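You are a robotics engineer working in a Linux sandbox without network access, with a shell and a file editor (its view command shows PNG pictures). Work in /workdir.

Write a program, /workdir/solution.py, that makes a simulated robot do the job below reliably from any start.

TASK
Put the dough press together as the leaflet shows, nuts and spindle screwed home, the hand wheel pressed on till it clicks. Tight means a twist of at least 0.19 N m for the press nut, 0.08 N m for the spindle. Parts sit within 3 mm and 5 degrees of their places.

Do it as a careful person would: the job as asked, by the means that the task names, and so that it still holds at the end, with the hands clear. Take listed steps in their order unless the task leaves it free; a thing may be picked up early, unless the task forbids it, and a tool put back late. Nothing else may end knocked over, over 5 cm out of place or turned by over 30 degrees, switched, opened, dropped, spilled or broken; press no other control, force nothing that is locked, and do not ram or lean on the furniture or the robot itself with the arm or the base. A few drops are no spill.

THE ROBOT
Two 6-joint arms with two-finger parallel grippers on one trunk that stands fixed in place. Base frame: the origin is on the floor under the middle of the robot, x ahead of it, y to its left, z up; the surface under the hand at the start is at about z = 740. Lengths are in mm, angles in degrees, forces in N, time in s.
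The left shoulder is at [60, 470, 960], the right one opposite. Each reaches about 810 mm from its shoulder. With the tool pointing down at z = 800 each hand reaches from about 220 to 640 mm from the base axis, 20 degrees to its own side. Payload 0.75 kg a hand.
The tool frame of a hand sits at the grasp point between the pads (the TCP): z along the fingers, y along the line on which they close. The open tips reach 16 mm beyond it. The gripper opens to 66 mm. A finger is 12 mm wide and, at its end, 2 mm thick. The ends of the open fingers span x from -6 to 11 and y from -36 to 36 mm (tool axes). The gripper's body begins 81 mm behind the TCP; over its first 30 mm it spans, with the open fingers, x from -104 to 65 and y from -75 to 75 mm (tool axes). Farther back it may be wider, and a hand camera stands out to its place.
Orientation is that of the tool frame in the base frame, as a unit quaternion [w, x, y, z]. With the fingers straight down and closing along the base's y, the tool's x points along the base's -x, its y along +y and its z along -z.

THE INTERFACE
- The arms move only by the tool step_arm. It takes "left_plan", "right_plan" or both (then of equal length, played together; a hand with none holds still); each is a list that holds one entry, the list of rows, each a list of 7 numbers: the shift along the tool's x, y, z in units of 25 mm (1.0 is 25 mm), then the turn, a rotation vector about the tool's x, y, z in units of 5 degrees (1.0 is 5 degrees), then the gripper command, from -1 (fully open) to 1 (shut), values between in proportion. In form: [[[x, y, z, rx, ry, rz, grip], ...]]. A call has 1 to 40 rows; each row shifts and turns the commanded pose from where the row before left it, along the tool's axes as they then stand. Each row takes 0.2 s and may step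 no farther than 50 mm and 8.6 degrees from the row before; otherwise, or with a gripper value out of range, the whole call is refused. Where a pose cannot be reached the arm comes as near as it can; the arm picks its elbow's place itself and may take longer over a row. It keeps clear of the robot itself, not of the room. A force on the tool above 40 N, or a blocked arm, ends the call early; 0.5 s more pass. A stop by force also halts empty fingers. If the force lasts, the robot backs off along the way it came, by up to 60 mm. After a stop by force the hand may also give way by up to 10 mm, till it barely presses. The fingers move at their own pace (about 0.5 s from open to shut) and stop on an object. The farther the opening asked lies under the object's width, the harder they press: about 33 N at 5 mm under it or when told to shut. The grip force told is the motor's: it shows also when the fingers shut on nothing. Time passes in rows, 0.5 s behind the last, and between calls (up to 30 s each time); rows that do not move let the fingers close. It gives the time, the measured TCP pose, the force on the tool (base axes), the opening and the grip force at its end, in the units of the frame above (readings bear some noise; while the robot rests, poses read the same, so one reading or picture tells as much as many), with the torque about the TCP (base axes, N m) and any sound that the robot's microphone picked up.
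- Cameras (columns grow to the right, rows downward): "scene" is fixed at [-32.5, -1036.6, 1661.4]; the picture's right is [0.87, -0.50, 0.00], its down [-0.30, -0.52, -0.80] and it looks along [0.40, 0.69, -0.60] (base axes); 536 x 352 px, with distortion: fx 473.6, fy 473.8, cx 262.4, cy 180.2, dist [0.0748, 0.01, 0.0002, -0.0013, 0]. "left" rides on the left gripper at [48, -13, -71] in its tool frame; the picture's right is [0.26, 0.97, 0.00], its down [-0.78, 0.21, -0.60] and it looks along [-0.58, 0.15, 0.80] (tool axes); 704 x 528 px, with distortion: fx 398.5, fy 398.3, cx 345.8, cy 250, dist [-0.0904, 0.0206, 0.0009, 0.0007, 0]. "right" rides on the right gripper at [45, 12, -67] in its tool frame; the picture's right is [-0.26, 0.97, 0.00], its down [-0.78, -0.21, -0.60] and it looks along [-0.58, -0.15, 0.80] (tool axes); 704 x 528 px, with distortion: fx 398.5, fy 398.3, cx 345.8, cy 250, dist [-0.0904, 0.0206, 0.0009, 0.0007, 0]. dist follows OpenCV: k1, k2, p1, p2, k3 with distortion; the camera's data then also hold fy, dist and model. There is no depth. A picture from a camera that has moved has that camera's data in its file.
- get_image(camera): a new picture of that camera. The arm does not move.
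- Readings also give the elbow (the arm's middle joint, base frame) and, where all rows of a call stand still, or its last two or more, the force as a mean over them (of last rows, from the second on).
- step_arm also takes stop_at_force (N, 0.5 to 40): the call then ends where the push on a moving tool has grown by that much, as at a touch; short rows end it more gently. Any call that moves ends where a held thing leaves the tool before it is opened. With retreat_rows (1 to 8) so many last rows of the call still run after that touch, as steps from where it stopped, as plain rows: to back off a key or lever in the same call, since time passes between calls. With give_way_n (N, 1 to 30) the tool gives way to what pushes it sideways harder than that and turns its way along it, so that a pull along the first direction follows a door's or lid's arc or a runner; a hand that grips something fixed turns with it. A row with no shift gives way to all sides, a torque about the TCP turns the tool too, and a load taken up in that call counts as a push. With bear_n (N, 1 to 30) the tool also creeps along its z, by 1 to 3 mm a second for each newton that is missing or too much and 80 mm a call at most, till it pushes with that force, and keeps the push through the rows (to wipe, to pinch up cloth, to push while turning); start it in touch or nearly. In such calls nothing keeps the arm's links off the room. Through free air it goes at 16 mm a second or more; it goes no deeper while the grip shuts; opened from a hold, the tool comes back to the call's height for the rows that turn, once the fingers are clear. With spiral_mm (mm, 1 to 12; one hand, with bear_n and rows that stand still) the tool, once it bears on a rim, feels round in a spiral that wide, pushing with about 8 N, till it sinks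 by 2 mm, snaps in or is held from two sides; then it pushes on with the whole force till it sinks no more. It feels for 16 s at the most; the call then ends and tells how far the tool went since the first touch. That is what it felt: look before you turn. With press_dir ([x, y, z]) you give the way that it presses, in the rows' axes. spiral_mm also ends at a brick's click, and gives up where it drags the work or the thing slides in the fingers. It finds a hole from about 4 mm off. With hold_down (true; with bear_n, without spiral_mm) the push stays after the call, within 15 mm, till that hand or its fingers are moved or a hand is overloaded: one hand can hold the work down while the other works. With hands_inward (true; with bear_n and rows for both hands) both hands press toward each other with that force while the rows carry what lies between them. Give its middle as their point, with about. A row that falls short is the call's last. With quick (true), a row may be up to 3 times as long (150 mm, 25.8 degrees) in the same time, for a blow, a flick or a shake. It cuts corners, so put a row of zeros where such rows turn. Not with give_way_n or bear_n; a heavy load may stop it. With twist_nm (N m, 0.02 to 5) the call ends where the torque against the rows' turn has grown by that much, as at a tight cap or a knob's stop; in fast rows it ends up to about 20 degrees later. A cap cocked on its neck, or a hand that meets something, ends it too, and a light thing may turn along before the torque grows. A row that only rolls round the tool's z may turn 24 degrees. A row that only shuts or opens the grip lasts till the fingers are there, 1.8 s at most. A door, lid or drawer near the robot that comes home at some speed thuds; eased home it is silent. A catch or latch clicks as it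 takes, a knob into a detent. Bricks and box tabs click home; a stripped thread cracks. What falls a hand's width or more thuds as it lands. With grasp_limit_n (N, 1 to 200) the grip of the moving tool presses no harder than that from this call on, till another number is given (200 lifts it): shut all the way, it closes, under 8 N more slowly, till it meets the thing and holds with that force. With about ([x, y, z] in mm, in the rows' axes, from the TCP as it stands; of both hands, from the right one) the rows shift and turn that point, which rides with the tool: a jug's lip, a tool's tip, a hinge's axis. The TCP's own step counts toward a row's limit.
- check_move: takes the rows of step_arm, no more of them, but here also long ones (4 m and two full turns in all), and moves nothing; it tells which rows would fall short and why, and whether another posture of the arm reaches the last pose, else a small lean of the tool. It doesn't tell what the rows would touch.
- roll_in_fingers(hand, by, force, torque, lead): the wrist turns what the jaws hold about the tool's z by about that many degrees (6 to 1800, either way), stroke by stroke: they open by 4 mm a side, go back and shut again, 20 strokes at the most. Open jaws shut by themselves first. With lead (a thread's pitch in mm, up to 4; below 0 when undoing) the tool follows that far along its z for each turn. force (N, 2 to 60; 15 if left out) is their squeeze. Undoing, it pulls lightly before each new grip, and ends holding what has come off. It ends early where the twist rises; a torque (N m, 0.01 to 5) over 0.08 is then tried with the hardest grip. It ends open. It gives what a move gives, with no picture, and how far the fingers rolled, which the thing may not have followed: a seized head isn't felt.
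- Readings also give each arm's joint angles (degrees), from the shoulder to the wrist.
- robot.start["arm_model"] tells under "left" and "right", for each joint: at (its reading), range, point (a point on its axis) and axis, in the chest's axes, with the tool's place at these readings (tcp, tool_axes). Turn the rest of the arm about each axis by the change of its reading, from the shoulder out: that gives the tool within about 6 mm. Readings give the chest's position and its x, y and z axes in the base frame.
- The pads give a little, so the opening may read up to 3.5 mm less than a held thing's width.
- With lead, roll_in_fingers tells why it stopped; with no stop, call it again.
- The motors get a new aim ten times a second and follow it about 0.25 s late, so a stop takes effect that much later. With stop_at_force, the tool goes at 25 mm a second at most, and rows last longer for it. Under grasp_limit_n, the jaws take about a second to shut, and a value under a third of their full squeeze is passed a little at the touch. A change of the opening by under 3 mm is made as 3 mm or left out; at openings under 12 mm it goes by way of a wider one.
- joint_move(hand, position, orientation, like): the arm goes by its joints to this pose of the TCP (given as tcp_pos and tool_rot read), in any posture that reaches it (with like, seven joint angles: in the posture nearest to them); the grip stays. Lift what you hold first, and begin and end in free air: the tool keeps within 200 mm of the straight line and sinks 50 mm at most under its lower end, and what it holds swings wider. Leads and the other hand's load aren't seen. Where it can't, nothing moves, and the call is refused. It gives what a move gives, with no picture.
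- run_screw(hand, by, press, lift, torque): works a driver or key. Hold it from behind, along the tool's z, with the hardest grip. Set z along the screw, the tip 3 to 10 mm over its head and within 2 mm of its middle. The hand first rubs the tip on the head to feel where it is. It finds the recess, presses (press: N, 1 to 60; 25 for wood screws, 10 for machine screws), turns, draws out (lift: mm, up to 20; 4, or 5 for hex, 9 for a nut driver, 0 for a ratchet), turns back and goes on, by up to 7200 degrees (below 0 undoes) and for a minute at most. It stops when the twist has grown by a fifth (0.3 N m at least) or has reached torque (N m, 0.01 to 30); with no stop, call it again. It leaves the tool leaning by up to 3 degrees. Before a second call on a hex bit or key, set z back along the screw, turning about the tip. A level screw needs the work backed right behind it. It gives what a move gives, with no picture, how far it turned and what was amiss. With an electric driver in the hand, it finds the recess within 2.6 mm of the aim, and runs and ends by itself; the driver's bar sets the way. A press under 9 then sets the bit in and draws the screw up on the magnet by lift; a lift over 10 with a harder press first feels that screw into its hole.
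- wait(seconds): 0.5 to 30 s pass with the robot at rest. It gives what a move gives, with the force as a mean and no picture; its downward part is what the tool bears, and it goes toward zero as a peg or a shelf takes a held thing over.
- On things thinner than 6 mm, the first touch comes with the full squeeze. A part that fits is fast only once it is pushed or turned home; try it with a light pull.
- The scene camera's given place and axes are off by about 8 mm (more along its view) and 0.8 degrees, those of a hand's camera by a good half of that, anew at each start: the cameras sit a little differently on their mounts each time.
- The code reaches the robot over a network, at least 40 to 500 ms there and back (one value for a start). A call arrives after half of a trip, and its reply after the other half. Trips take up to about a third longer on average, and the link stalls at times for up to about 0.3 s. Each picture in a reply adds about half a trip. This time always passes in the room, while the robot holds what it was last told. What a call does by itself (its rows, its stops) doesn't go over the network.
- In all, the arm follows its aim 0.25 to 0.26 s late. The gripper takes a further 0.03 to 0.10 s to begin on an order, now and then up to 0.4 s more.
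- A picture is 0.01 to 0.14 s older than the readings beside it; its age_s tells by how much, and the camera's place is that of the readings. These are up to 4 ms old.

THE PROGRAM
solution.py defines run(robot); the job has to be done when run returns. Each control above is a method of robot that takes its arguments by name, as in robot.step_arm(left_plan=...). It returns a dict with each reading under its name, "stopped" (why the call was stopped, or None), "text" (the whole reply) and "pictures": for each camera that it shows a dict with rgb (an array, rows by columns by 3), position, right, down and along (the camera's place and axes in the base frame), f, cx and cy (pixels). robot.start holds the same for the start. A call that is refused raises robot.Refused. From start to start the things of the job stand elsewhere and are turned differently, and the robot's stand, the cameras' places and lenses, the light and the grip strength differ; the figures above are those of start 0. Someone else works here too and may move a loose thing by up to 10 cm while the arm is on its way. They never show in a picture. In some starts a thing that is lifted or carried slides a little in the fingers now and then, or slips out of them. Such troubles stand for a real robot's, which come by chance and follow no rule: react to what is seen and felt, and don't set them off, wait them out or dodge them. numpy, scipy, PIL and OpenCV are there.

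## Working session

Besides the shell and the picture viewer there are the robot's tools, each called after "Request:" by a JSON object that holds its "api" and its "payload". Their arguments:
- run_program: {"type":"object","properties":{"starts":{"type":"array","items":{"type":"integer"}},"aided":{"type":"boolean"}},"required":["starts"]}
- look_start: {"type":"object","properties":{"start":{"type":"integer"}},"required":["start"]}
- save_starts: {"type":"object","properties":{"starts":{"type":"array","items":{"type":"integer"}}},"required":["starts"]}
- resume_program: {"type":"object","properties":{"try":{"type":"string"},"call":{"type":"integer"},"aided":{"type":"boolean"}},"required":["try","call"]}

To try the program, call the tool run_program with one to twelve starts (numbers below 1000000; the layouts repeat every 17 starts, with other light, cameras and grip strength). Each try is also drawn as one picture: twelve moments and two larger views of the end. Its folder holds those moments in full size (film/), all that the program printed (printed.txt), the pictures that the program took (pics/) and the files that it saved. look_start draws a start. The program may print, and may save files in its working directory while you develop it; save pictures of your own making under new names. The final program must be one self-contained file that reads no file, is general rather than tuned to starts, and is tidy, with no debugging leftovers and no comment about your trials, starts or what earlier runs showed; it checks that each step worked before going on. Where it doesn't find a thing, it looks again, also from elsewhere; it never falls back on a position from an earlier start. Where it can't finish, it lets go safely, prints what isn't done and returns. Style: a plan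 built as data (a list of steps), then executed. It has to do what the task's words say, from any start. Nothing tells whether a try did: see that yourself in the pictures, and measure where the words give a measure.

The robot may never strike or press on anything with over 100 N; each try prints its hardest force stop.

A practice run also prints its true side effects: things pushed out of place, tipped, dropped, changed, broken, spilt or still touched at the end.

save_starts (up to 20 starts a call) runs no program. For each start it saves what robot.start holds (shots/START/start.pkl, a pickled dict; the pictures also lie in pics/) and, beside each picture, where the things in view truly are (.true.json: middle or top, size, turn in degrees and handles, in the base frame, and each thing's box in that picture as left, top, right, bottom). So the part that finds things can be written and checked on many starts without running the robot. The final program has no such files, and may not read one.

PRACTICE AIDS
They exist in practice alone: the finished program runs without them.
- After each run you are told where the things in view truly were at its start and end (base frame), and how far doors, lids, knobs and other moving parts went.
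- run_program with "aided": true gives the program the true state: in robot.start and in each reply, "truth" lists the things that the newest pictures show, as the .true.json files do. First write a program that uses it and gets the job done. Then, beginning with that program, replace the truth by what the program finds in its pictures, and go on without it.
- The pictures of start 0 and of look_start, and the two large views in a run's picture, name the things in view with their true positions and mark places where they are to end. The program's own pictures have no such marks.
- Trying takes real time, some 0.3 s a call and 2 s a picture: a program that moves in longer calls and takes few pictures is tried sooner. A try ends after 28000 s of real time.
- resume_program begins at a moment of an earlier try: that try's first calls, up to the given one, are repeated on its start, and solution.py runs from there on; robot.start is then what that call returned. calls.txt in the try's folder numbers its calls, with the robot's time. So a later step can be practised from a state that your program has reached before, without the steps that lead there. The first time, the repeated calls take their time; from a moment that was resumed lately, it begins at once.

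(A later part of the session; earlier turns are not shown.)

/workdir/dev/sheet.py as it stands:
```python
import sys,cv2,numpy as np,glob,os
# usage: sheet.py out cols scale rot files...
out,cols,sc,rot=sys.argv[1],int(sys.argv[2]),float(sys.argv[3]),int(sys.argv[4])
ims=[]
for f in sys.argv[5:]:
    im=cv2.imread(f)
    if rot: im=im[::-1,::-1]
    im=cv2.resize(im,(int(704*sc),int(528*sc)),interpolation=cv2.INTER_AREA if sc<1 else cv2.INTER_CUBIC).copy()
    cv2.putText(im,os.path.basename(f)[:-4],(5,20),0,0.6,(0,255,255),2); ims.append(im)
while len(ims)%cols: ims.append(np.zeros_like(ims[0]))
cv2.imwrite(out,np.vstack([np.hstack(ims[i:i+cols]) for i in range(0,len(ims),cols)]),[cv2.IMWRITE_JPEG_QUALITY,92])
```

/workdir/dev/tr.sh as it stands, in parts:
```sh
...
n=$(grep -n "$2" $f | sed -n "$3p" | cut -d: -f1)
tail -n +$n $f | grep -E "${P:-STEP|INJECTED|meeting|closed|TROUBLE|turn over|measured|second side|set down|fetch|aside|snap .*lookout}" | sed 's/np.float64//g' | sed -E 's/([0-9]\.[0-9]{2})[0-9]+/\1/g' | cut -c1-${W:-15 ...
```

```bash
cd /workdir; for s in 13 47; do echo "--- $s"; grep "^  pry\|^ free\|draw\|^ back" runs/037_start$s/log.txt | awk '/^  pry/{last=$0; n++; next} {if(last) print "   n=" n, last; last=""; n=0; print}' | sed 's/np.float64//g; s/\([0-9]\.[0-9]\)[0-9]*/\1/g' | cut -c1-175; done
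```

```text
--- 13
 free [] [ 604.6 -164.1  742.6] 0.0 [ 0. -0.]
  draw -100 120 20 2.6
 free [(3.4), (1.3)] [500.3 -40.2 746.6] 0.4 [-0.0 -0.  ]
   n=9   pry 663.6 4.0 0.2 [[-2.3, 2.3, -15.9], [2.4, -1.0, 25.0]] 25.8 [([504.0, -44.0, 757.0], -69.0)] 
 free [(3.4), (1.3)] [506.1 -35.2 747.6] 0.2 [-0.  0.]
   n=9   pry 823.9 5.6 -0.0 [[-2.5, 3.4, -14.3], [0.4, -1.1, 25.7]] 25.8 [([507.0, -46.0, 759.0], -68.0)] 
 free [(3.4), (1.1)] [508.6 -38.3 750.3 ] 0.3 [-0.    0.0]
   n=6   pry 940.8 6.0 0.4 [[0.8, -1.5, -1.2], [8.5, 6.1, -0.7]] 25.8 [([507.0, -48.0, 760.0], -68.0)] ['stopped (right hand): the force on the tool passed its limit at 40 N (
 free [(3.2), (0.8)] [509.3 -42.0 751.4] 0.7 [-0.    0.0]
   n=2   pry 1028.4 6.3 0.0 [[6.0, -2.7, -12.1], [0.2, 0.9, 24.6]] 25.8 [([506.0, -51.0, 761.0], -68.0)] 
 free [(1.2), (-0.5)] [508.2 -46.5 754.3] 11.3 [-0.0  0.1]
   n=1   pry 1091.6 2.0 0.0 [[1.2, -1.2, 0.1], [2.8, 2.1, -1.4]] 25.8 [([508.0, -54.0, 762.0], -71.0)] 
 free [(1.2), (-0.5)] [506.3  -50.1 754.9] 11.1 [-0.0  0.1]
   n=1   pry 1147.1 2.4 0.1 [[0.9, -1.1, -0.4], [2.4, 1.9, 0.7]] 25.5 [([506.0, -57.0, 762.0], -71.0)] 
 free [(1.2), (-0.6)] [502.5 -55.4 754.9] 11.1 [-0.0  0.1]
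   n=1   pry 1203.2 2.3 0.1 [[3.9, -3.5, -2.3], [3.5, 2.3, 1.3]] 25.8 [([502.0, -62.0, 762.0], -70.0)] 
 free [(1.2), (-0.6)] [497.0 -62.0 754.0] 11.3 [-0.0  0.1]
   n=1   pry 1274.0 45.3 -0.0 [[3.1, -2.0, -5.3], [-1.2, -5.2, 21.1]] 0.0 [([503.0, -69.0, 762.0], -69.0)] 
 free [(0.6), (-1.1)] [502.1 -63.8 754.5] 15.8 [-0.0  0.2]
   n=2   pry 1352.1 5.5 -0.2 [[-1.8, 0.1, -0.8], [4.7, 3.3, 1.0]] 25.8 [([502.0, -72.0, 763.0], -67.0)] ['stopped (right hand): the force on the tool passed its limit at 40 N 
 free [(-0.5)] [495.0 -72.3 756.2] 22.4 [-0.0  0.3]
   n=2   pry 1430.7 8.1 -0.0 [[5.1, -5.2, -2.4], [7.7, 6.0, 16.0]] 25.8 [([497.0, -81.0, 765.0], -65.0)] ['stopped (right hand): the force on the tool passed its limit at 40 N
 free [(5.7), (5.6), (5.4), (4.1)] [491.1 -88.2  753.1] 5.9 [0.1  0.0]
   n=2   pry 1517.6 72.0 0.1 [[5.0, -4.1, -5.2], [0.5, -2.2, 25.0]] 0.0 [([497.0, -109.0, 761.0], -83.0)] 
 free [(4.3), (4.1), (3.9), (2.3)] [501.7 -98.8 753.2] 5.7 [0.1  0.0]
   n=1   pry 1601.7 26.2 0.2 [[6.4, -4.9, -7.8], [4.9, 0.6, 24.8]] 25.5 [([492.0, -130.0, 777.0], -84.0)] 
 back 9.3 [-88.5  58.5  -0.0  -0.0  -0.0   6.0]
 back 9.3 [-51.1 140.4   0.3   0.2  -0.2  21.9]
--- 47
 free [] [ 604.2 -164.3  742.3] 0.0 [ 0. -0.]
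  draw -100 120 20 2.6
 free [(3.4), (1.0)] [504.9 -44.2 747.0] 0.7 [-0.0 -0.0]
   n=9   pry 612.5 4.3 0.3 [[1.9, -0.1, -18.5], [0.7, -0.9, 22.9]] 25.6 [([513.0, -52.0, 757.0], -68.0)] 
 free [(3.0), (0.6)] [515.5 -41.0 748.3] 0.3 [-0.   -0.0]
   n=9   pry 769.1 5.7 0.1 [[1.7, 1.0, -15.2], [-0.8, -1.9, 25.8]] 25.6 [([516.0, -50.0, 760.0], -68.0)] 
 free [(2.9), (0.6)] [517.5 -41.3 751.3] 0.1 [0. 0.]
   n=3   pry 854.9 6.5 0.5 [[-2.4, 1.5, -1.8], [-3.0, -1.4, 0.3]] 25.6 [([521.0, -52.0, 761.0], -67.0)] ['stopped (right hand): the force on the tool passed its limit at 40 N 
 free [(3.0), (0.6)] [518.8 -46.5 751.8] 0.7 [0.0 0.0]
   n=1   pry 913.2 3.1 0.2 [[-5.2, 4.7, -1.4], [-4.3, -2.4, 2.1]] 25.8 [([519.0, -57.0, 761.0], -67.0)] ['stopped (right hand): the force on the tool passed its limit at 40 N 
 free [(2.2), (0.1)] [518.4  -49.7 752.0] 4.7 [0.0 0.0]
   n=1   pry 975.0 5.2 -0.0 [[-0.4, 0.2, -0.7], [-6.1, -4.6, 2.4]] 25.8 [([522.0, -58.0, 761.0], -67.0)] ['stopped (right hand): the force on the tool passed its limit at 40 N
 free [(1.7), (-0.2)] [523.0 -49.7  752.1] 4.7 [0.   0.0]
   n=1   pry 1028.6 4.5 0.3 [[-4.6, 1.2, -0.4], [4.8, 3.8, 0.1]] 25.6 [([525.0, -60.0, 761.0], -67.0)] 
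 free [(1.4), (-0.3)] [525.5 -51.7 752.5] 4.6 [0.   0.0]
   n=1   pry 1083.5 4.9 -0.1 [[0.6, -1.5, -0.5], [-6.4, -4.5, 2.7]] 25.6 [([530.0, -61.0, 761.0], -67.0)] ['stopped (right hand): the force on the tool passed its limit at 40 
 free [(1.3), (-0.7)] [529.0 -54.6 752.2] 5.0 [0.   0.0]
   n=1   pry 1143.2 3.5 0.1 [[-2.1, 1.9, 0.4], [1.3, 1.3, 0.5]] 25.6 [([532.0, -62.0, 761.0], -67.0)] 
 free [(1.1), (-0.8)] [531.5 -54.9 752.4] 5.2 [0.   0.0]
   n=1   pry 1209.0 28.1 -0.0 [[3.5, -2.1, -6.6], [3.1, 1.0, 28.6]] 0.0 [([531.0, -66.0, 763.0], -70.0)] 
 free [(0.2), (-1.7)] [534.1 -57.9 754.4 ] 10.3 [-0.0  0.1]
   n=1   pry 1268.8 4.3 -0.2 [[8.7, -5.6, -1.2], [3.2, 2.1, 0.3]] 25.6 [([532.0, -69.0, 762.0], -70.0)] 
 free [(0.0), (-2.0)] [534.7 -61.1 754.1] 10.2 [-0.0  0.1]
   n=1   pry 1326.6 16.8 0.5 [[5.0, -3.5, -1.1], [7.1, 6.3, 0.0]] 25.4 [([542.0, -72.0, 763.0], -70.0)] 
 free [(-0.6), (-2.6)] [542.2  -64.6 754.5] 10.3 [-0.0  0.1]
   n=1   pry 1401.0 4.4 0.2 [[10.8, -6.9, -2.1], [-0.3, 0.3, -0.2]] 25.6 [([543.0, -72.0, 762.0], -70.0)] 
 free [(-0.8), (-2.7)] [543.5 -66.3  754.4] 10.4 [-0.0  0.1]
   n=1   pry 1454.5 6.1 0.2 [[-4.6, 2.7, 1.1], [-8.1, -6.6, 0.6]] 25.6 [([546.0, -76.0, 762.0], -72.0)] 
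 free [(-0.9), (-2.8)] [544.0 -70.0 753.6] 10.5 [-0.0  0.1]
   n=1   pry 1507.1 5.9 0.3 [[7.0, -4.7, -1.3], [1.9, 2.4, 0.2]] 25.6 [([549.0, -78.0, 762.0], -71.0)] 
 free [(-1.6), (-3.7)] [546.1 -73.4 753.5] 10.7 [-0.0  0.1]
   n=1   pry 1561.2 9.0 0.2 [[-3.6, 3.2, 0.8], [2.5, 1.8, 0.0]] 25.6 [([550.0, -84.0, 762.0], -72.0)] 
 free [(-1.6), (-3.7)] [547.5 -78.1 753.9] 10.7 [-0.0  0.1]
   n=1   pry 1615.7 5.9 0.2 [[-9.1, 6.4, 0.3], [0.3, 0.3, 0.0]] 25.6 [([551.0, -87.0, 762.0], -72.0)] 
 free [(-1.6), (-3.5)] [544.7 -81.8 753.4] 10.9 [-0.0  0.1]
   n=1   pry 1669.3 9.7 0.4 [[4.2, -3.0, -1.3], [-6.1, -3.8, -0.7]] 25.6 [([548.0, -92.0, 762.0], -70.0)] 
 free [(-1.8), (-3.8)] [545.8 -85.8 753.5] 11.2 [-0.0  0.1]
   n=1   pry 1729.9 8.1 0.0 [[-9.7, 6.3, 1.4], [1.8, 2.0, 1.2]] 25.6 [([544.0, -97.0, 763.0], -69.0)] ['stopped (right hand): the force on the tool passed its limit at 40 N (t
 free [(-2.5), (-4.4)] [539.7 -91.9 754.0] 15.0 [-0.0  0.2]
   n=1   pry 1784.0 4.3 -0.0 [[-8.6, 6.5, 2.1], [0.5, 1.0, 0.1]] 25.6 [([539.0, -101.0, 763.0], -67.0)] 
 free [(-2.9), (-4.8)] [534.5 -94.7 754.0] 18.1 [-0.0  0.3]
   n=3   pry 1876.4 10.7 0.0 [[1.9, -4.3, -13.6], [2.6, 4.1, 24.5]] 25.8 [([538.0, -107.0, 764.0], -66.0)] 
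 free [] [ 536.1 -101.4  755.4] 22.5 [-0.0  0.3]
 free [] [ 536.1 -101.4  755.4] 22.5 [-0.0  0.3]
 free [] [ 536.1 -101.4  755.4] 22.5 [-0.0  0.3]
 free [] [ 536.1 -101.4  755.4] 22.5 [-0.0  0.3]
```

```bash
cd /workdir; awk '/STEP 10/,/STEP 13/' runs/037_start64/log.txt | grep -v "send\|creep\|steer\|bear\|route\|stand \|snap\|regain\|hold down\|  pry\|loose\|leaning" | sed 's/np.float64//g; s/\([0-9]\.[0-9][0-9]\)[0-9]*/\1/g' | cut -c1-200 | tail -62
```

```text
  best turn -100.0 0
  best turn -100.0 0
  best turn -100.0 0
  best turn -100.0 0
  best turn -100.0 0
  best turn -100.0 0
  best turn -100.0 0
  best turn -100.0 0
  best turn -100.0 0
  best turn -100.0 0
  best turn -100.0 0
  best turn -100.0 0
  best turn -100.0 0
  best turn -100.0 0
  best turn -100.0 0
  best turn -100.0 0
  best turn -100.0 0
  best turn -100.0 0
  best turn -100.0 0
  best turn -100.0 0
  best turn -100.0 0
  best turn -100.0 0
  best turn -100.0 0
  best turn -100.0 0
  best turn -100.0 0
  best turn -100.0 0
  best turn -100.0 0
  best turn -100.0 0
  best turn -100.0 0
  best turn -100.0 0
  best turn -100.0 0
  best turn 4.95 105
  held yoke 0.47 106.38 [ 0.48  1.65 -1.76 -0.8  -1.43 -2.04]
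  set down [19.65 -9.72 15.11 -1.85  0.56  3.08]
  measured yoke [486.62 177.47 754.03] 87 (0.25, 0.79, 1.04, 31.0) truly [([442.0, 155.0, 754.0], 85.0)]
  find yoke [([444.0, 161.0, 745.0], 0, 0.53, 0.91, 1.4, 205.98), ([444.0, 161.0, 746.0], 0, 0.52, 0.91, 1.4, 206.06)]
  find yoke [([443.0, 161.0, 753.0], 0, 0.64, 0.93, 1.56, 210.79), ([445.0, 157.0, 750.0], 0, 0.54, 0.91, 1.41, 214.92)]
=== STEP 11 put its tray back t 1086.0 cpu 63.27 calls 489
 back 9.31 [-41.17  89.54   0.13  -0.02  -0.04  17.18]
  find socket [([466.0, -137.0, 745.0], 0, 0.83, 1.0, 1.82, 88.92)]
  closed socket 22.2 29.1 [ 1.52 -0.27  2.49  0.16 -0.93  0.95]
  held socket 0.83 71.0 [-0.09 -0.11  0.03 -0.04 -0.21 -0.  ]
  find yoke []
  find hand wheel [([525.0, -305.0, 741.0], 0, 0.77, 0.87, 1.57, 86.5), ([524.0, -304.0, 742.0], 0, 0.76, 0.84, 1.55, 103.17), ([524.0, -307.0, 741.0], 0, 0.77, 0.85, 1.55, 121.07)]
  find first nut [([421.0, -242.0, 741.0], 0, 0.8, 0.88, 1.68, 44.1), ([420.0, -243.0, 741.0], 0, 0.69, 0.91, 1.6, 46.01), ([419.0, -244.0, 742.0], 0, 0.72, 0.86, 1.57, 38.88)]
  find second nut [([273.0, -235.0, 741.0], 0, 0.72, 0.93, 1.64, 44.91), ([274.0, -235.0, 741.0], 0, 0.66, 0.92, 1.58, 41.51)]
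  find spindle [([534.0, -362.0, 747.0], 80, 0.59, 0.78, 1.31, 46.34), ([531.0, -369.0, 746.0], 80, 0.51, 0.85, 1.25, 24.68), ([528.0, -367.0, 747.0], 80, 0.52, 0.79, 1.2, 36.78)]
  find socket [([523.0, -220.0, 742.0], 0, 0.79, 1.0, 1.79, 42.41), ([525.0, -219.0, 741.0], 0, 0.78, 1.0, 1.78, 36.41), ([522.0, -221.0, 742.0], 0, 0.77, 1.0, 1.77, 46.94)]
=== STEP 12 put the yoke on the studs t 1155.9 cpu 73.42 calls 527
 fetch yoke 16.43 ('left', 26, 0.0, array([ 39.,  42.,  82.,   0.,  55., -54.]))
  find yoke [([444.0, 164.0, 753.0], 0, 0.52, 0.9, 1.39, 188.49)]
  closed yoke 25.4 29.0 [-1.2   0.01  1.58  0.19  0.46 -0.29]
  held yoke 0.53 150.0 [-0.17  0.03 -0.59 -0.06  1.07  0.13]
  best turn 8.67 0
  held yoke 0.5 152.0 [-0.17 -0.07 -0.57  0.24  0.28  0.14]
  held yoke 0.51 153.0 [-0.31  0.   -0.25  0.1  -0.   -0.07]
  sunk 23.7 [-0.48  0.59 19.74  0.09 -0.2   0.02] [1.9, -2.7, 2.8]
  held yoke 0.57 155.0 [-0.52  0.02 -0.07  0.13 -0.3   0.04]
  entered True [-0.69  0.6  19.29  0.32 -0.54 -0.12]
  sunk 23.7 [-1.17  0.67  1.36  0.35 -0.53  0.14] [6.3, -8.1, 11.3]
  watch yoke (0.5, 0.93, 1.43, 161.0) [ 0.34  0.16  0.86 -1.43  1.91 -0.07] z 143.16 tcp [ -4.71  31.55 209.34]
=== STEP 13 screw the first nut home t 1214.2 cpu 75.79 calls 555
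```

```bash
cd /workdir; awk '/STEP 15/,/STEP 17/' runs/037_start64/log.txt | grep "fetch\|aside\|TROUBLE\|closed\|measured\|turn over\|set down" | sed 's/np.float64//g; s/\([0-9]\.[0-9][0-9]\)[0-9]*/\1/g' | cut -c1-170 | head -70
```

```text
 fetch spindle -100.0 None
 aside spindle 15.57 right (11.6, 20) 80.0 80 to 80 [ 420.97 -246.71  749.6 ] -30.0
  closed spindle 19.1 29.2 [-1.13 -0.34  0.16  0.24  0.61 -0.06]
 fetch spindle -100.0 None
 aside spindle 14.38 right (11.6, 20) 80.0 80 to 80 [ 420.97 -246.71  749.6 ] -30.0
  closed spindle 18.7 28.9 [ 0.63 -0.32  1.94  0.26  0.58 -0.08]
 fetch spindle -100.0 None
 aside spindle 13.65 right (10, 49) 80.0 80 to 80 [ 444.   -233.41  749.6 ] -90.0
  measured spindle [ 570.44 -380.36  752.48] 80 (0.46, 0.91, 1.23, 69.79) truly [([548.0, -384.0, 754.0], 99.0)]
 fetch spindle -100.0 None
 aside spindle 13.85 right (10, 49) 80.0 80 to 80 [ 444.   -233.41  749.6 ] -90.0
  measured spindle [ 567.3  -376.92  760.08] 57 (0.42, 0.82, 1.04, 71.74) truly [([548.0, -384.0, 754.0], 99.0)]
 fetch spindle 12.88 ('right', 22, 55.0, array([ 19.,  44.,  82., -27.,  54.,   7.]))
  measured spindle [ 561.87 -383.19  757.08] 57 (0.45, 0.81, 1.21, 90.56) truly [([548.0, -384.0, 754.0], 99.0)]
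 fetch spindle 14.72 ('right', 22, 0.0, array([  26.,   41.,  114., -114.,   44.,   36.]))
  measured spindle [ 562.81 -384.66  757.71] 57 (0.51, 0.6, 1.1, 35.76) truly [([548.0, -384.0, 754.0], 99.0)]
 fetch spindle 11.7 ('right', 22, 55.0, array([ 27.,  56.,  69., -45.,  77.,  22.]))
  measured spindle [ 545.96 -371.42  771.77] 26 (0.52, 0.78, 1.11, 55.0) truly [([548.0, -384.0, 754.0], 99.0)]
 fetch spindle 13.42 ('right', 22, 0.0, array([  11.,   64.,   38.,    2.,  103., -149.]))
  measured spindle [ 547.48 -377.15  747.35] 80 (0.64, 0.78, 1.3, 40.71) truly [([548.0, -384.0, 754.0], 99.0)]
TROUBLE the spindle cannot be taken up
 fetch spindle -100.0 None
 aside spindle 12.61 right (11.6, 20) 80.0 80 to 80 [ 420.97 -246.71  749.6 ] -30.0
  measured spindle [ 554.97 -382.32  749.53] 80 (0.56, 0.78, 1.2, 65.45) truly [([548.0, -384.0, 754.0], 99.0)]
  measured spindle [ 553.91 -382.14  753.04] 80 (0.53, 0.79, 1.13, 81.48) truly [([548.0, -384.0, 754.0], 99.0)]
  closed spindle 20.3 29.3 [-0.47 -1.56 -1.04 -1.14 -0.92  0.7 ]
  measured spindle [ 524.56 -299.05  765.22] 130 (0.3, 0.94, 0.88, 77.35) truly [([545.0, -387.0, 754.0], 105.0)]
  measured spindle [ 537.44 -380.94  772.81] 0 (0.41, 0.79, 1.14, 93.66) truly [([545.0, -387.0, 754.0], 105.0)]
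  measured spindle [ 541.6  -380.59  771.19] 23 (0.48, 0.72, 1.09, 99.78) truly [([545.0, -387.0, 754.0], 105.0)]
  measured spindle [293.74 -68.42 906.13] 80 (0.2, 0.62, 0.7, 90.35) truly [([545.0, -387.0, 754.0], 105.0)]
  measured spindle [361.7   93.66 765.2 ] 47 (0.28, 0.92, 0.92, 73.51) truly [([545.0, -387.0, 754.0], 105.0)]
  measured spindle [353.11 -46.54 756.09] 93 (0.4, 0.75, 0.8, 22.14) truly [([545.0, -387.0, 754.0], 105.0)]
  measured spindle [ 615.58 -129.68  756.59] 107 (0.17, 0.92, 0.62, 85.7) truly [([545.0, -387.0, 754.0], 105.0)]
  measured spindle [265.    62.89 825.06] 0 (0.46, 0.91, 0.92, 75.11) truly [([545.0, -387.0, 754.0], 105.0)]
  measured spindle [ 586.02 -137.03  752.16] 80 (0.17, 0.92, 0.76, 96.0) truly [([545.0, -387.0, 754.0], 105.0)]
  measured spindle [344.49 -43.43 763.4 ] 80 (0, 0.0, 0.0, 0) truly [([545.0, -387.0, 754.0], 105.0)]
 fetch spindle 18.72 ('right', 22, 0.0, array([11., 39., 84.,  0., 57., -5.]))
  measured spindle [ 549.07 -383.57  772.77] 0 (0.41, 0.87, 1.18, 85.74) truly [([545.0, -387.0, 754.0], 105.0)]
  measured spindle [ 550.45 -383.61  772.38] 0 (0.34, 0.87, 1.09, 84.1) truly [([545.0, -387.0, 754.0], 105.0)]
  measured spindle [ 525.04 -300.63  765.4 ] 137 (0.29, 0.95, 0.86, 70.27) truly [([545.0, -387.0, 754.0], 105.0)]
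  measured spindle [ 540.96 -381.64  772.13] 0 (0.45, 0.81, 1.17, 93.96) truly [([545.0, -387.0, 754.0], 105.0)]
  measured spindle [ 565.31 -387.77  755.57] 80 (0.44, 0.7, 1.04, 93.16) truly [([545.0, -387.0, 754.0], 105.0)]
  measured spindle [ 668.53 -191.82  752.24] 80 (0.29, 0.95, 0.85, 70.73) truly [([545.0, -387.0, 754.0], 105.0)]
  measured spindle [536.9  366.12 752.72] 80 (0.33, 0.78, 1.04, 78.05) truly [([545.0, -387.0, 754.0], 105.0)]
  measured spindle [603.94 366.41 766.74] 11 (0.32, 0.59, 0.87, 84.55) truly [([545.0, -387.0, 754.0], 105.0)]
  measured spindle [345.27 -37.08 770.35] 167 (0.4, 0.62, 0.72, 24.0) truly [([545.0, -387.0, 754.0], 105.0)]
  measured spindle [358.33 -35.75 764.21] 80 (0.26, 0.32, 0.4, 88.25) truly [([545.0, -387.0, 754.0], 105.0)]
  measured spindle [278.62  15.51 907.24] 81 (0.3, 0.78, 0.98, 86.83) truly [([545.0, -387.0, 754.0], 105.0)]
  measured spindle [ 617.87 -136.53  756.41] 108 (0.22, 0.92, 0.82, 80.01) truly [([545.0, -387.0, 754.0], 105.0)]
 fetch spindle 5.76 ('right', 22, 70.0, array([ 21.,  52.,  71., -31.,  70.,  45.]))
  measured spindle [ 544.23 -375.18  765.94] 34 (0.4, 0.75, 1.04, 71.04) truly [([545.0, -387.0, 754.0], 105.0)]
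 fetch spindle 11.49 ('right', 22, 55.0, array([  21.,   39.,   91.,  -34.,   47., -111.]))
  measured spindle [ 548.12 -382.92  753.78] 80 (0.64, 0.89, 1.43, 88.37) truly [([545.0, -387.0, 754.0], 105.0)]
 fetch spindle -100.0 None
 aside spindle 12.09 right (11.6, 20) 80.0 80 to 80 [ 420.97 -246.71  749.6 ] -30.0
  measured spindle [ 551.4  -384.7   750.87] 80 (0.62, 0.83, 1.24, 67.46) truly [([545.0, -387.0, 754.0], 105.0)]
  measured spindle [ 551.51 -385.13  752.48] 80 (0.56, 0.83, 1.25, 69.23) truly [([545.0, -387.0, 754.0], 105.0)]
  closed spindle 21.1 27.3 [-1.89  0.29 -2.01 -0.71 -1.57  0.22]
  measured spindle [ 524.57 -302.04  765.33] 138 (0.25, 0.95, 0.79, 70.44) truly [([545.0, -387.0, 754.0], 106.0)]
  measured spindle [ 540.42 -381.97  767.27] 12 (0.46, 0.81, 1.14, 93.54) truly [([545.0, -387.0, 754.0], 106.0)]
  measured spindle [ 519.6  -291.91  767.15] 165 (0.22, 0.76, 0.74, 84.48) truly [([545.0, -387.0, 754.0], 106.0)]
  measured spindle [ 540.15 -379.53  773.58] 18 (0.47, 0.7, 1.08, 98.31) truly [([545.0, -387.0, 754.0], 106.0)]
  measured spindle [270.82 -50.44 902.19] 80 (0.31, 0.74, 0.91, 75.51) truly [([545.0, -387.0, 754.0], 106.0)]
  measured spindle [357.99  95.66 766.47] 147 (0.42, 0.96, 0.91, 48.34) truly [([545.0, -387.0, 754.0], 106.0)]
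  measured spindle [534.71 365.67 752.48] 80 (0.34, 0.82, 1.07, 74.12) truly [([545.0, -387.0, 754.0], 106.0)]
  measured spindle [323.12  90.68 751.4 ] 80 (0.51, 0.95, 1.09, 54.73) truly [([545.0, -387.0, 754.0], 106.0)]
  measured spindle [490.75 365.24 768.03] 0 (0.27, 0.62, 0.83, 83.94) truly [([545.0, -387.0, 754.0], 106.0)]
  measured spindle [284.59  16.9  908.42] 80 (0.26, 0.88, 1.03, 93.85) truly [([545.0, -387.0, 754.0], 106.0)]
  measured spindle [245.1  -19.2  825.45] 2 (0.28, 0.21, 0.44, 33.99) truly [([545.0, -387.0, 754.0], 106.0)]
  measured spindle [344.52 -42.41 763.04] 80 (0, 0.0, 0.0, 0) truly [([545.0, -387.0, 754.0], 106.0)]
```

```bash
cd /workdir; for k in "watch yoke" "loose yoke"; do grep -h "  $k" runs/02[2-6]_*/log.txt | sed 's/.*yoke [0-9]* *(//; s/,.*//' | sort -n | awk '{a[NR]=$1} END{print "n",NR, a[1],a[2],a[3],a[4],a[5],a[int(NR*0.1)],a[int(NR/2)],a[NR]}'; done; grep -h "  held yoke" runs/02[2-6]_*/log.txt | awk '{print $3}' | sort -n | awk '{a[NR]=$1} END{print "n",NR, a[1],a[5],a[6],a[7],a[8],a[10],a[12],a[int(NR*0.1)],a[int(NR/2)],a[NR]}'; awk '/STEP 15/,/STEP 17/' runs/037_start64/log.txt | grep "snap\|loose\|leaning\|find spindle" | head -24 | cut -c1-260; cd runs/037_start64; F=$(awk '/STEP 15/,/STEP 17/' log.txt | grep "snap s.*spindle" | head -6 | awk '{print $2".jpg"}'); python ../../dev/sheet.py /tmp/a.png 3 0.55 0 $F
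```

```text
n 48 0 0.14 0.19 0.2 0.21 0.2 0.7806179062569054 0.9
n 110 0.25851775900009083 0.39 0.41 0.54 0.5403832625481307 0.76 0.87 0.95
n 141 0.12 0.25 0.33 0.38 0.38 0.65 0.67 0.68 0.81 0.92
  loose spindle 80 (0.58, 0.85, 1.33, 84.04) [-6.67  2.45 -0.97 -0.05  4.48  0.79]
  find spindle [([529.0, -367.0, 749.0], 80, 0.58, 0.85, 1.32, 84.04), ([597.0, -376.0, 747.0], 80, 0.42, 0.84, 1.1, 71.48)]
  leaning 75 (0.58, 0.84, 1.32, 84.78)
  snap s127_spindle
  loose spindle 80 (0.54, 0.83, 1.27, 85.08) [ 0.17  0.29  0.31 -0.18 -0.17 -0.03]
  leaning 78 (0.56, 0.83, 1.3, 84.66)
  snap s128_spindle
  snap s129_lookout
  find spindle [([530.0, -369.0, 747.0], 80, 0.68, 0.81, 1.44, 68.42), ([580.0, -380.0, 746.0], 80, 0.45, 0.71, 1.07, 66.25)]
  loose spindle 80 (0.62, 0.76, 1.35, 89.08) [-0.42  3.86 -0.81 -0.12 -1.17 -0.21]
  find spindle [([533.0, -367.0, 748.0], 80, 0.45, 0.76, 1.17, 88.25), ([596.0, -393.0, 748.0], 80, 0.41, 0.64, 0.95, 85.16)]
  leaning 79 (0.64, 0.75, 1.37, 88.94)
  snap s130_spindle
  loose spindle 80 (0.7, 0.75, 1.38, 79.84) [-0.34  0.86 -0.09 -0.02 -0.01 -0.  ]
  find spindle [([530.0, -370.0, 749.0], 80, 0.57, 0.83, 1.31, 81.33), ([592.0, -399.0, 748.0], 80, 0.4, 0.77, 1.09, 86.19), ([598.0, -378.0, 747.0], 80, 0.44, 0.8, 1.07, 68.22)]
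  leaning 80 (0.7, 0.75, 1.38, 79.84)
  snap s131_spindle
  loose spindle 80 (0.54, 0.85, 1.32, 85.86) [-0.75 -3.04  1.39 -0.13 -0.09 -0.02]
  leaning 78 (0.59, 0.85, 1.38, 85.32)
  snap s132_spindle
  snap s133_lookout
  find spindle [([596.0, -393.0, 748.0], 80, 0.46, 0.71, 1.07, 58.88)]
  loose spindle 80 (0.44, 0.69, 1.06, 86.1) [ 1.96  0.55 -2.11 -0.07 -1.98 -0.35]
  find spindle [([597.0, -395.0, 749.0], 80, 0.43, 0.68, 1.03, 86.54)]
```

View /tmp/a.png

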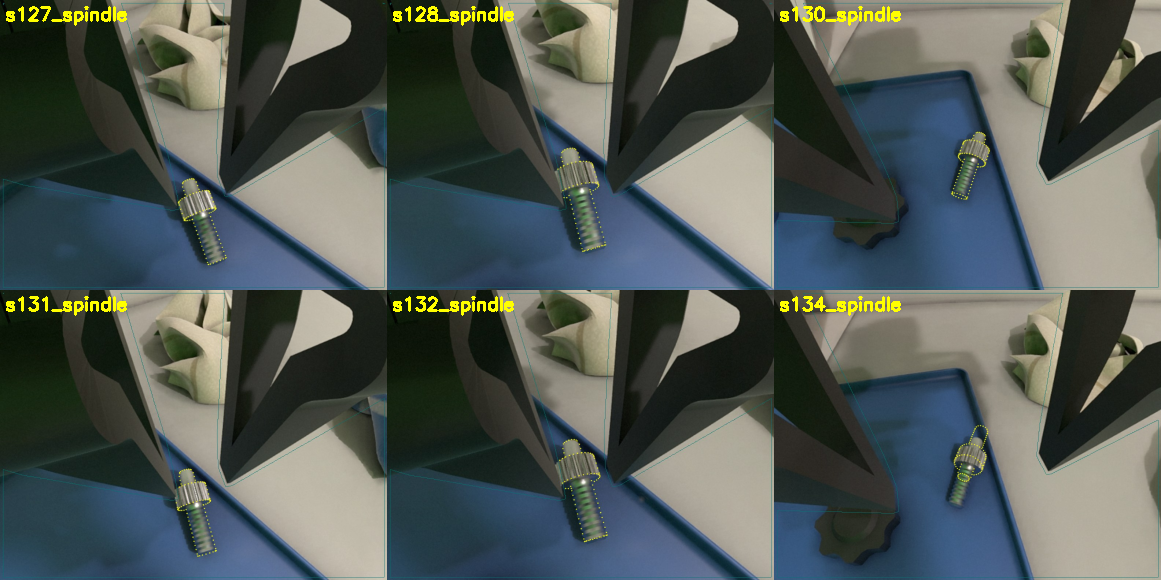

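```bash
cd /workdir; T='s/np.float64//g; s/\([0-9]\.[0-9][0-9]\)[0-9]*/\1/g'; awk '/STEP 15/,/TROUBLE/' runs/037_start30/log.txt | grep -v "creep\|steer\|bear\|route\|  stand \|regain\|loose\|leaning\|best turn\|find \|centre" | grep -v "^    send.*\] $" | sed "$T" | cut -c1-190 | head -50; echo; echo ---- 13; awk '/STEP 14/,/STEP 17/' runs/037_start13/log.txt | grep -v "creep\|steer\|bear\|  stand \|regain\|loose\|leaning\|best turn\|centre\|snap" | grep -v "^    send.*\] $" | sed "$T" | cut -c1-190 | head -60
```

```text
=== STEP 15 screw the spindle home t 2376.3 cpu 108.92 calls 1075
 fetch spindle -100.0 None
 aside spindle 14.76 right (11.6, 20) 80.0 80 to 80 [ 420.97 -246.71  749.6 ] -30.0
  snap s186_spindle
  snap s187_spindle
  closed spindle 17.9 32.8 [-1.02 -0.9  -1.73  0.06 -0.28  0.05]
  snap s188_lookout
  snap s189_spindle
 fetch spindle -100.0 None
 aside spindle 13.5 right (11.6, 20) 80.0 80 to 80 [ 420.97 -246.71  749.6 ] -30.0
  snap s190_spindle
  snap s191_spindle
  closed spindle 19.2 32.9 [ 0.34 -0.95 -1.57 -0.07  0.15 -0.1 ]
  snap s192_lookout
  snap s193_spindle
 fetch spindle -100.0 None
 aside spindle 13.56 right (10, 49) 80.0 80 to 80 [ 444.   -233.41  749.6 ] -90.0
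  snap s194_spindle
  snap s195_spindle
    send 6 2466.1 lag [-0.   -2.95 -2.64  0.32  2.13 -0.1 ] ['stopped in row 3 (right hand): the force on the tool passed its limit at 47 N (the readings are from after the stop); the comman
  closed spindle 0.0 25.7 [ -9.87   7.43 -16.01  -2.41   7.46  -0.3 ]
  snap s196_lookout
  snap s197_spindle
 fetch spindle -100.0 None
 aside spindle 15.56 right (11.6, 20) 80.0 80 to 80 [ 420.97 -246.71  749.6 ] -30.0
  snap s198_spindle
  snap s199_spindle
  closed spindle 18.7 32.9 [ 0.46 -0.5  -0.08  0.19 -0.14 -0.14]
  snap s200_lookout
  snap s201_spindle
  snap s202_spindle
  snap s203_lookout
  snap s204_lookout
  snap s205_lookout
  snap s206_spindle
  snap s207_lookout
  snap s208_spindle
  snap s209_lookout
  snap s210_lookout
  snap s211_lookout
  snap s212_lookout
  snap s213_spindle
  snap s214_lookout
  snap s215_spindle
  snap s216_lookout
  snap s217_lookout
  snap s218_spindle
  snap s219_spindle
  snap s220_lookout
  snap s221_spindle

---- 13
=== STEP 14 screw the second nut home t 2000.5 cpu 118.17 calls 949
 fetch second nut 18.76 ('right', 25.4, 0.0, array([ 48.,  21., 128.,  -0.,  31.,   3.]))
  route right [ 274.   -234.37  814.36] cost 0.8 room 23.25 1 5
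  find second nut [([274.0, -237.0, 741.0], 0, 0.83, 0.95, 1.77, 68.75)]
  closed second nut 24.3 30.0 [-0.38 -1.07 -0.66  0.05 -0.42  0.22]
  held second nut 0.69 56.1 [ 0.37 -0.04 -0.06 -1.07  0.91  0.01]
  route right [332.01  -5.82 957.25] cost 1.2 room 22.28 7 1
    send 21 2024.3 lag [ -8.29 -20.76  48.96   0.23 -26.65   1.58] ['heard: thud', 'stopped in row 10 (right hand): the held thing left the tool; the commanded pose is now the measured one']
TROUBLE the second nut slipped out of the fingers
  route right [ 266.27 -188.42  933.38] cost 0.0 room 30.0 1 1
  find second nut [([194.0, -43.0, 743.0], 0, 0.85, 0.96, 1.8, 56.28), ([194.0, -41.0, 759.0], 180, 0.6, 0.96, 1.53, 80.62), ([196.0, -38.0, 746.0], 40, 0.57, 0.96, 1.43, 59.38)]
  find second nut [([194.0, -44.0, 743.0], 0, 0.84, 0.96, 1.79, 56.27), ([193.0, -41.0, 758.0], 180, 0.57, 0.96, 1.49, 80.55), ([197.0, -36.0, 747.0], 57, 0.53, 0.96, 1.41, 57.15)]
  measured second nut [193.89 -43.79 750.46] 0 (0.83, 0.96, 1.79, 56.33) truly [([232.0, 15.0, 901.0], -25.0), ([191.0, -47.0, 747.0], -28.0)]
  second side (0.85, 0.96, 1.81, 56.31) [-0.04 -0.09  0.07 -0.08  0.39  0.  ]
 fetch second nut -100.0 None
TROUBLE no hand can get at the second nut
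  route right [ 161.21 -103.83  933.38] cost 0.0 room 30.0 1 1
  find second nut []
  route right [ 99.07 -44.63 988.53] cost 0.0 room 30.0 1 1
  find second nut [([217.0, 15.0, 907.0], 91, 0.5, 0.9, 1.37, 85.09)]
  route right [204.   -21.18 977.82] cost 0.0 room 30.0 1 1
  find second nut []
  measured second nut [228.36  14.73 908.43] 91 (0.41, 0.92, 1.33, 84.51) truly [([232.0, 15.0, 901.0], -25.0), ([191.0, -47.0, 747.0], -28.0)]
  route right [ 209.59 -186.68  911.25] cost 0.0 room 30.0 1 1
  find second nut [([195.0, -51.0, 747.0], 0, 0.79, 0.96, 1.75, 46.96), ([193.0, -63.0, 758.0], 90, 0.51, 0.95, 1.45, 65.1)]
  find second nut [([195.0, -51.0, 747.0], 0, 0.77, 0.96, 1.72, 46.91), ([194.0, -39.0, 736.0], 0, 0.69, 0.96, 1.57, 44.47), ([190.0, -62.0, 758.0], 90, 0.52, 0.95, 1.41, 60.45)]
  measured second nut [195.1  -49.67 752.98] 0 (0.81, 0.96, 1.76, 46.61) truly [([232.0, 15.0, 901.0], -25.0), ([191.0, -47.0, 747.0], -28.0)]
  second side (0.81, 0.96, 1.77, 46.38) [-0.14  0.37 -0.32 -0.55 -0.01  0.  ]
 fetch second nut -100.0 None
 aside second nut -2.75 right (25.4, 13) 55.0 0 to 0 [ 420. -200.  744.] 0.0
  route right [202.58 -53.95 811.7 ] cost 1.6 room 22.14 1 9
    send 16 2060.3 lag [ 0.07 -6.35  1.5  -1.99  3.43  5.26] ["right hand out of reach, approached as far as the arm can: row 12 (row 12: the arm would meet the robot's body; short by 16.0 m
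  route right [202.58 -53.95 811.7 ] cost 1.6 room 18.25 3 7
    send 7 2064.0 lag [-0.16 -5.39  1.02 -2.01  2.9   5.22] ["right hand out of reach, approached as far as the arm can: row 2 (row 2: the arm would meet the robot's body; short by 4.0 mm an
  route right [202.58 -53.95 811.7 ] cost 1.6 room 18.25 3 7
    send 7 2067.5 lag [-0.02 -5.67  1.27 -1.93  2.71  5.3 ] ["right hand out of reach, approached as far as the arm can: row 2 (row 2: the arm would meet the robot's body; short by 8.0 mm an
TROUBLE the right arm is held up
 fetch second nut -100.0 None
 aside second nut -2.75 right (25.4, 13) 55.0 0 to 0 [ 420. -200.  744.] 0.0
  route right [202.58 -53.95 811.7 ] cost 1.6 room 18.25 3 7
    send 7 2073.6 lag [-0.24 -5.68  1.15 -2.16  3.06  5.21] ["right hand out of reach, approached as far as the arm can: row 2 (row 2: the arm would meet the robot's body; short by 7.0 mm an
  route right [202.58 -53.95 811.7 ] cost 1.6 room 18.25 3 7
    send 7 2077.1 lag [-0.19 -5.31  1.3  -1.74  2.9   4.8 ] ["right hand out of reach, approached as far as the arm can: row 2 (row 2: the arm would meet the robot's body; short by 5.0 mm an
  route right [202.58 -53.95 811.7 ] cost 1.6 room 18.25 3 7
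    send 7 2080.7 lag [-0.16 -5.27  0.83 -2.14  3.32  5.23] ["right hand out of reach, approached as far as the arm can: row 2 (row 2: the arm would meet the robot's body; short by 6.0 mm an
TROUBLE the right arm is held up
 fetch second nut -100.0 None
 aside second nut -2.75 right (25.4, 13) 55.0 0 to 0 [ 420. -200.  744.] 0.0
  route right [202.58 -53.95 811.7 ] cost 1.6 room 18.25 3 7
    send 7 2086.8 lag [-0.17 -5.58  1.33 -1.92  2.82  4.96] ["right hand out of reach, approached as far as the arm can: row 2 (row 2: the arm would meet the robot's body; short by 6.0 mm an
  route right [202.58 -53.95 811.7 ] cost 1.6 room 18.25 3 7
    send 7 2090.3 lag [-0.19 -5.84  1.23 -2.3   3.32  5.35] ["right hand out of reach, approached as far as the arm can: row 2 (row 2: the arm would meet the robot's body; short by 8.0 mm an
  route right [202.58 -53.95 811.7 ] cost 1.6 room 18.25 3 7
    send 7 2093.9 lag [-0.06 -5.44  1.24 -1.82  2.98  4.89] ["right hand out of reach, approached as far as the arm can: row 2 (row 2: the arm would meet the robot's body; short by 5.0 mm an
TROUBLE the right arm is held up
=== STEP 17 end t 2093.9 cpu 137.95 calls 1002
```

```bash
cd /workdir; for f in runs/02[2-6]_*/log.txt runs/037*/log.txt; do grep -h " aside spindle\| fetch spindle [0-9-]*\.[0-9]* (\|closed spindle" $f | awk -v f=$(basename $(dirname $f)) '/closed/{print f, p, "->", $3} !/closed/{p=($1=="aside")? $5 $6 " " $7 : "fetch " $5 $6}'; done | awk '{k=$2" "$3; if($2=="fetch") k=$2; a[k]=a[k]" "$NF} END{for(k in a) print k, a[k]}'; T='s/np.float64//g; s/\([0-9]\.[0-9][0-9]\)[0-9]*/\1/g'; grep -n "TROUBLE the spindle is not at its place" runs/037_start30/log.txt; awk '/STEP 15/,/TROUBLE/' runs/037_start30/log.txt | grep -v "creep\|steer\|bear\|route\|  stand \|regain\|loose\|leaning\|best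 turn\|find \|centre" | grep -v "^    send.*\] $" | sed "$T" | cut -c1-210 | tail -36
```

```text
(10,49) 80.0  8.8 0.0 10.9 8.8 8.6 0.0
(22,36) 80.0  20.7
(10,49) 90.0  8.1
(10,49) 60.0  0.0
fetch  20.7 20.5 20.9 20.7 20.8 21.1 20.7 21.2 20.5 20.5 20.4 21.1 20.4 20.6 20.6 20.5 20.6 20.6 20.4 20.5 21.0 20.7 21.1
(11.6,20) 80.0  17.9 19.2 18.7 19.1 18.7 20.3 21.1 10.9
(22,36) 115.0  20.7
2773:TROUBLE the spindle is not at its place
  snap s221_spindle
 fetch spindle 6.53 ('right', 22, 70.0, array([ 17.,  48.,  76., -20.,  61.,  52.]))
  snap s222_spindle
  measured spindle [ 562.68 -386.79  751.99] 80 (0.43, 0.74, 1.11, 83.87) truly [([543.0, -382.0, 754.0], 69.0)]
  snap s223_spindle
  measured spindle [ 563.93 -388.82  753.26] 80 (0.43, 0.82, 1.18, 90.98) truly [([543.0, -382.0, 754.0], 69.0)]
  closed spindle 21.0 33.0 [-1.58  1.11 -1.97 -1.81 -2.21 -3.53]
  held spindle 0.35 76.0 [ 0.53  0.09  0.03  0.37 -0.54 -0.11]
  held spindle 0.45 68.67 [  2.94  -7.06   3.4  -16.55  -4.84   1.13]
  snap s224_held
  held spindle 0.5 69.54 [ 0.03  0.36  0.11  2.31  0.16 -0.3 ]
  snap s225_aim
  truth [('ribbon die', [0.1, -40.8, 22.0]), ('noodle die', [-0.1, 30.4, 63.0]), ('press barrel', [0.8, 30.1, 95.0]), ('piston', [1.1, 31.0, 103.0]), ('yoke', [0.8, 30.1, 152.0]), ('press nut', [49.9, 29.7, 161
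  held spindle 0.5 69.58 [-0.02  0.08 -0.29  0.4   0.03 -0.05]
  snap s226_aim
  truth [('ribbon die', [0.1, -40.8, 22.0]), ('noodle die', [-0.1, 30.4, 63.0]), ('press barrel', [0.8, 30.1, 95.0]), ('piston', [1.1, 31.0, 103.0]), ('yoke', [0.8, 30.1, 152.0]), ('press nut', [49.9, 29.7, 161
  sunk 26.3 [-0.43  0.16 20.7   0.54  0.35 -0.26] [2.7, 2.4, 3.6]
  held spindle 0.54 69.59 [ 0.05 -0.11 -0.2   0.08 -0.06 -0.03]
  snap s227_aim
  truth [('ribbon die', [0.1, -40.8, 22.0]), ('noodle die', [-0.1, 30.4, 63.0]), ('press barrel', [0.8, 30.1, 95.0]), ('piston', [1.1, 31.0, 103.0]), ('yoke', [0.8, 30.1, 152.0]), ('press nut', [49.9, 29.7, 161
  entered True [-0.51 -0.3  20.03  0.71  0.4  -0.36]
  sunk 26.3 [-0.16 -0.05 11.83  0.6   0.39 -0.44] [3.0, 2.9, 4.1]
    send 3 2675.9 lag [ 0.11  0.49  0.09 -0.41  0.07 -0.13] ['heard: thud']
  watch spindle (0.14, 0.32, 0.34, 77.66) [ 1.03  1.    0.24 -0.53  0.31  0.  ] z 147.78 tcp [ -1.01  30.41 228.32]
  snap s228_watch
  truth [('ribbon die', [0.1, -40.8, 22.0]), ('noodle die', [-0.1, 30.4, 63.0]), ('press barrel', [-0.1, 30.4, 95.0]), ('piston', [1.1, 31.0, 103.0]), ('yoke', [0.8, 30.1, 152.0]), ('press nut', [49.9, 29.7, 16
  watch spindle (0.31, 0.2, 0.49, 74.62) [ 0.01 -0.03  0.2  -0.14 -0.04 -0.  ] z 147.74 tcp [ 47.37  67.66 259.15]
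  snap s229_watch
  truth [('ribbon die', [0.1, -40.8, 22.0]), ('noodle die', [-0.1, 30.4, 63.0]), ('press barrel', [-0.1, 30.4, 95.0]), ('piston', [1.1, 31.0, 103.0]), ('yoke', [0.8, 30.1, 152.0]), ('press nut', [49.9, 29.7, 16
  watch spindle (0.19, 0.16, 0.33, 64.99) [-0.34 -0.5  -1.04  0.33 -0.5   0.  ] z 146.5 tcp [ 65.01  13.64 303.08]
  snap s230_watch
  truth [('ribbon die', [0.1, -40.8, 22.0]), ('noodle die', [-0.1, 30.4, 63.0]), ('press barrel', [-0.1, 30.4, 95.0]), ('piston', [1.1, 31.0, 103.0]), ('yoke', [0.8, 30.1, 152.0]), ('press nut', [49.9, 29.7, 16
  watch spindle (0.12, 0.08, 0.15, 63.52) [ 0.61  0.2  -3.78 -0.31  0.38 -0.  ] z 143.75 tcp [ 30.01 126.75 278.75]
  snap s231_watch
  truth [('ribbon die', [0.1, -40.8, 22.0]), ('noodle die', [-0.1, 30.4, 63.0]), ('press barrel', [-0.1, 30.4, 95.0]), ('piston', [1.1, 31.0, 103.0]), ('yoke', [0.8, 30.1, 152.0]), ('press nut', [49.9, 29.7, 16
TROUBLE the spindle is not at its place
```

```bash
cd /workdir; grep -n "def hand_balls" -B12 -A16 src/*.py | cut -d- -f3- | cut -c1-170
```

```text
# A finger's sections, in the tool's frame: z, x from and to, y from and to (beyond the opening).
FINGER = np.array([(15.5, -1.1, 8.6, 0, 2), (0, -6.5, 11.6, 0, 8.5), (-20, -13.5, 15.8, 2, 17), (-40, -21, 22, 4, 24),
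                   (-55, -26, 26, 5, 26), (-70, -20, 20, 5, 26)])
FULL_OPENING = 66.0


def finger_outline(opening):
    """The fingers' edges that the hand's camera sees against the room."""
    edges = [((8.61, 0, 14.4), (-1.11, 0, 14.4)), ((8.61, 1.92, 14.4), (14.57, 14.7, -15)), ((-1.11, 0, 14.4), (-16.68, 4.27, -30))]
    return Shape(50, 15, Wire([[(x, side * (opening / 2 + y), z) for x, y, z in edge] for edge in edges for side in (-1, 1)]))


src/20_shapes.py:225:def hand_balls(hand, opening):
    """Balls (x, y, z, radius) in the tool's frame that stand for the fingers, the gripper and the wrist."""
    balls = []
    for z in (15, 11, 5, -3, -14, -28, -44, -60):
        x0, x1, y0, y1 = (np.interp(-z, -FINGER[:, 0], FINGER[:, k]) for k in range(1, 5))
        r = (y1 - y0) / 2
        for x in np.linspace(x0 + 0.6 * r, x1 - 0.6 * r, 3):
            balls += [(x, side * (opening / 2 + y0 + r), z, r) for side in (-1, 1)]
    balls += [(-2, y, -88, 21) for y in np.linspace(-60, 60, 7)]
    camera = -13 * SIDE[hand]
    return np.array(balls + [(52, camera, -80, 17), (32, camera / 2, -87, 11), (-16, 0, -100, 28), (-58, 0, -125, 25),
                             (-91, 0, -117, 30), (0, 0, -125, 36), (0, 0, -160, 40), (0, 0, -200, 40)])
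```

```bash
cd /workdir; T='s/np.float64//g; s/\([0-9]\.[0-9][0-9]\)[0-9]*/\1/g'; awk '/^ free/{n++} n>=5 && n<=7' runs/037_start47/log.txt | grep "bear\|  pry\|stopped\|closed" | sed "$T" | cut -c1-150 | head -64; grep -h "find yoke" runs/02[2-6]_*/log.txt | sed 's/.*find yoke \[//' | awk -F', ' 'NF>4{print $5}' | sort -n | head -30 | tr '\n' ' '
```

```text
  closed yoke 25.6 28.9 [ 0.51  0.3   0.39  0.38  0.28 -0.16]
   bear right -24 [ 6.3  2.9 -8.7]
   bear right -24 [ 0.2 -0.5 -7.2]
   bear right -24 [ 3.   1.1 -1.8]
   bear left 17 [-4.7  4.1 22.2]
   bear left 17 [-5.7  6.5 16.2]
   bear left 17 [-7.1  7.8 10.3]
   bear left 17 [-11.7  12.2   5.8]
   bear left 17 [ 6.5 -5.6 -2.1]
  pry 913.2 3.17 0.21 [[-5.2, 4.7, -1.4], [-4.3, -2.4, 2.1]] 25.8 [([519.0, -57.0, 761.0], -67.0)] ['stopped (right hand): the force on the tool passe
   bear left 0 [-5.2  4.7 -1.4]
   bear right 0 [-4.3 -2.4  2.1]
  closed yoke 25.6 28.5 [ 1.15  0.14 -0.75 -0.48  0.6   0.14]
   bear right -24 [  9.3   7.9 -12. ]
   bear right -24 [-3.4 -1.2 -7.3]
   bear right -24 [ 8.9  8.1 -0.7]
   bear right -24 [-0.3  1.2  2.5]
   bear right -24 [3.4 3.8 1.1]
   bear left 17 [ 0.   1.1 21.1]
   bear left 17 [-7.8  8.3 17. ]
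   bear left 17 [-12.8  11.9  13. ]
   bear left 17 [-10.9   9.3   4.6]
   bear left 17 [ 0.9  2.1 -0.5]
  pry 975.0 5.29 -0.09 [[-0.4, 0.2, -0.7], [-6.1, -4.6, 2.4]] 25.8 [([522.0, -58.0, 761.0], -67.0)] ['stopped (right hand): the force on the tool pass
   bear left 0 [-0.4  0.2 -0.7]
   bear right 0 [-6.1 -4.6  2.4]
  closed yoke 25.6 29.3 [ 1.35  0.58 -0.86 -0.27 -0.08  0.52]
   bear right -24 [ 8.3  6.5 -9.4]
   bear right -24 [ 4.5  5.2 -6.1]
   bear right -24 [-3.9 -1.1 -2.8]
   bear right -24 [-7.6 -4.3 -1. ]
   bear left 17 [-13.4   9.5  23.1]
   bear left 17 [-1.1  3.8 15.3]
   bear left 17 [-12.9  13.1  12.3]
   bear left 17 [-4.6  5.7  6.3]
    send 3 1027.5 lag [-0.84  3.75  2.01 -3.05  0.64 -1.28] ['stopped in row 3 (right hand): the force on the tool passed its limit at 40 N (the readi
  pry 1028.6 4.5 0.35 [[-4.6, 1.2, -0.4], [4.8, 3.8, 0.1]] 25.6 [([525.0, -60.0, 761.0], -67.0)] 
   bear left 0 [-4.6  1.2 -0.4]
   bear right 0 [4.8 3.8 0.1]
0.6 0.69 0.7 0.7 0.7 0.7 0.71 0.71 0.71 0.72 0.72 0.72 0.72 0.73 0.74 0.74 0.74 0.75 0.76 0.76 0.77 0.77 0.77 0.78 0.78 0.79 0.79 0.79 0.79 0.79 
```

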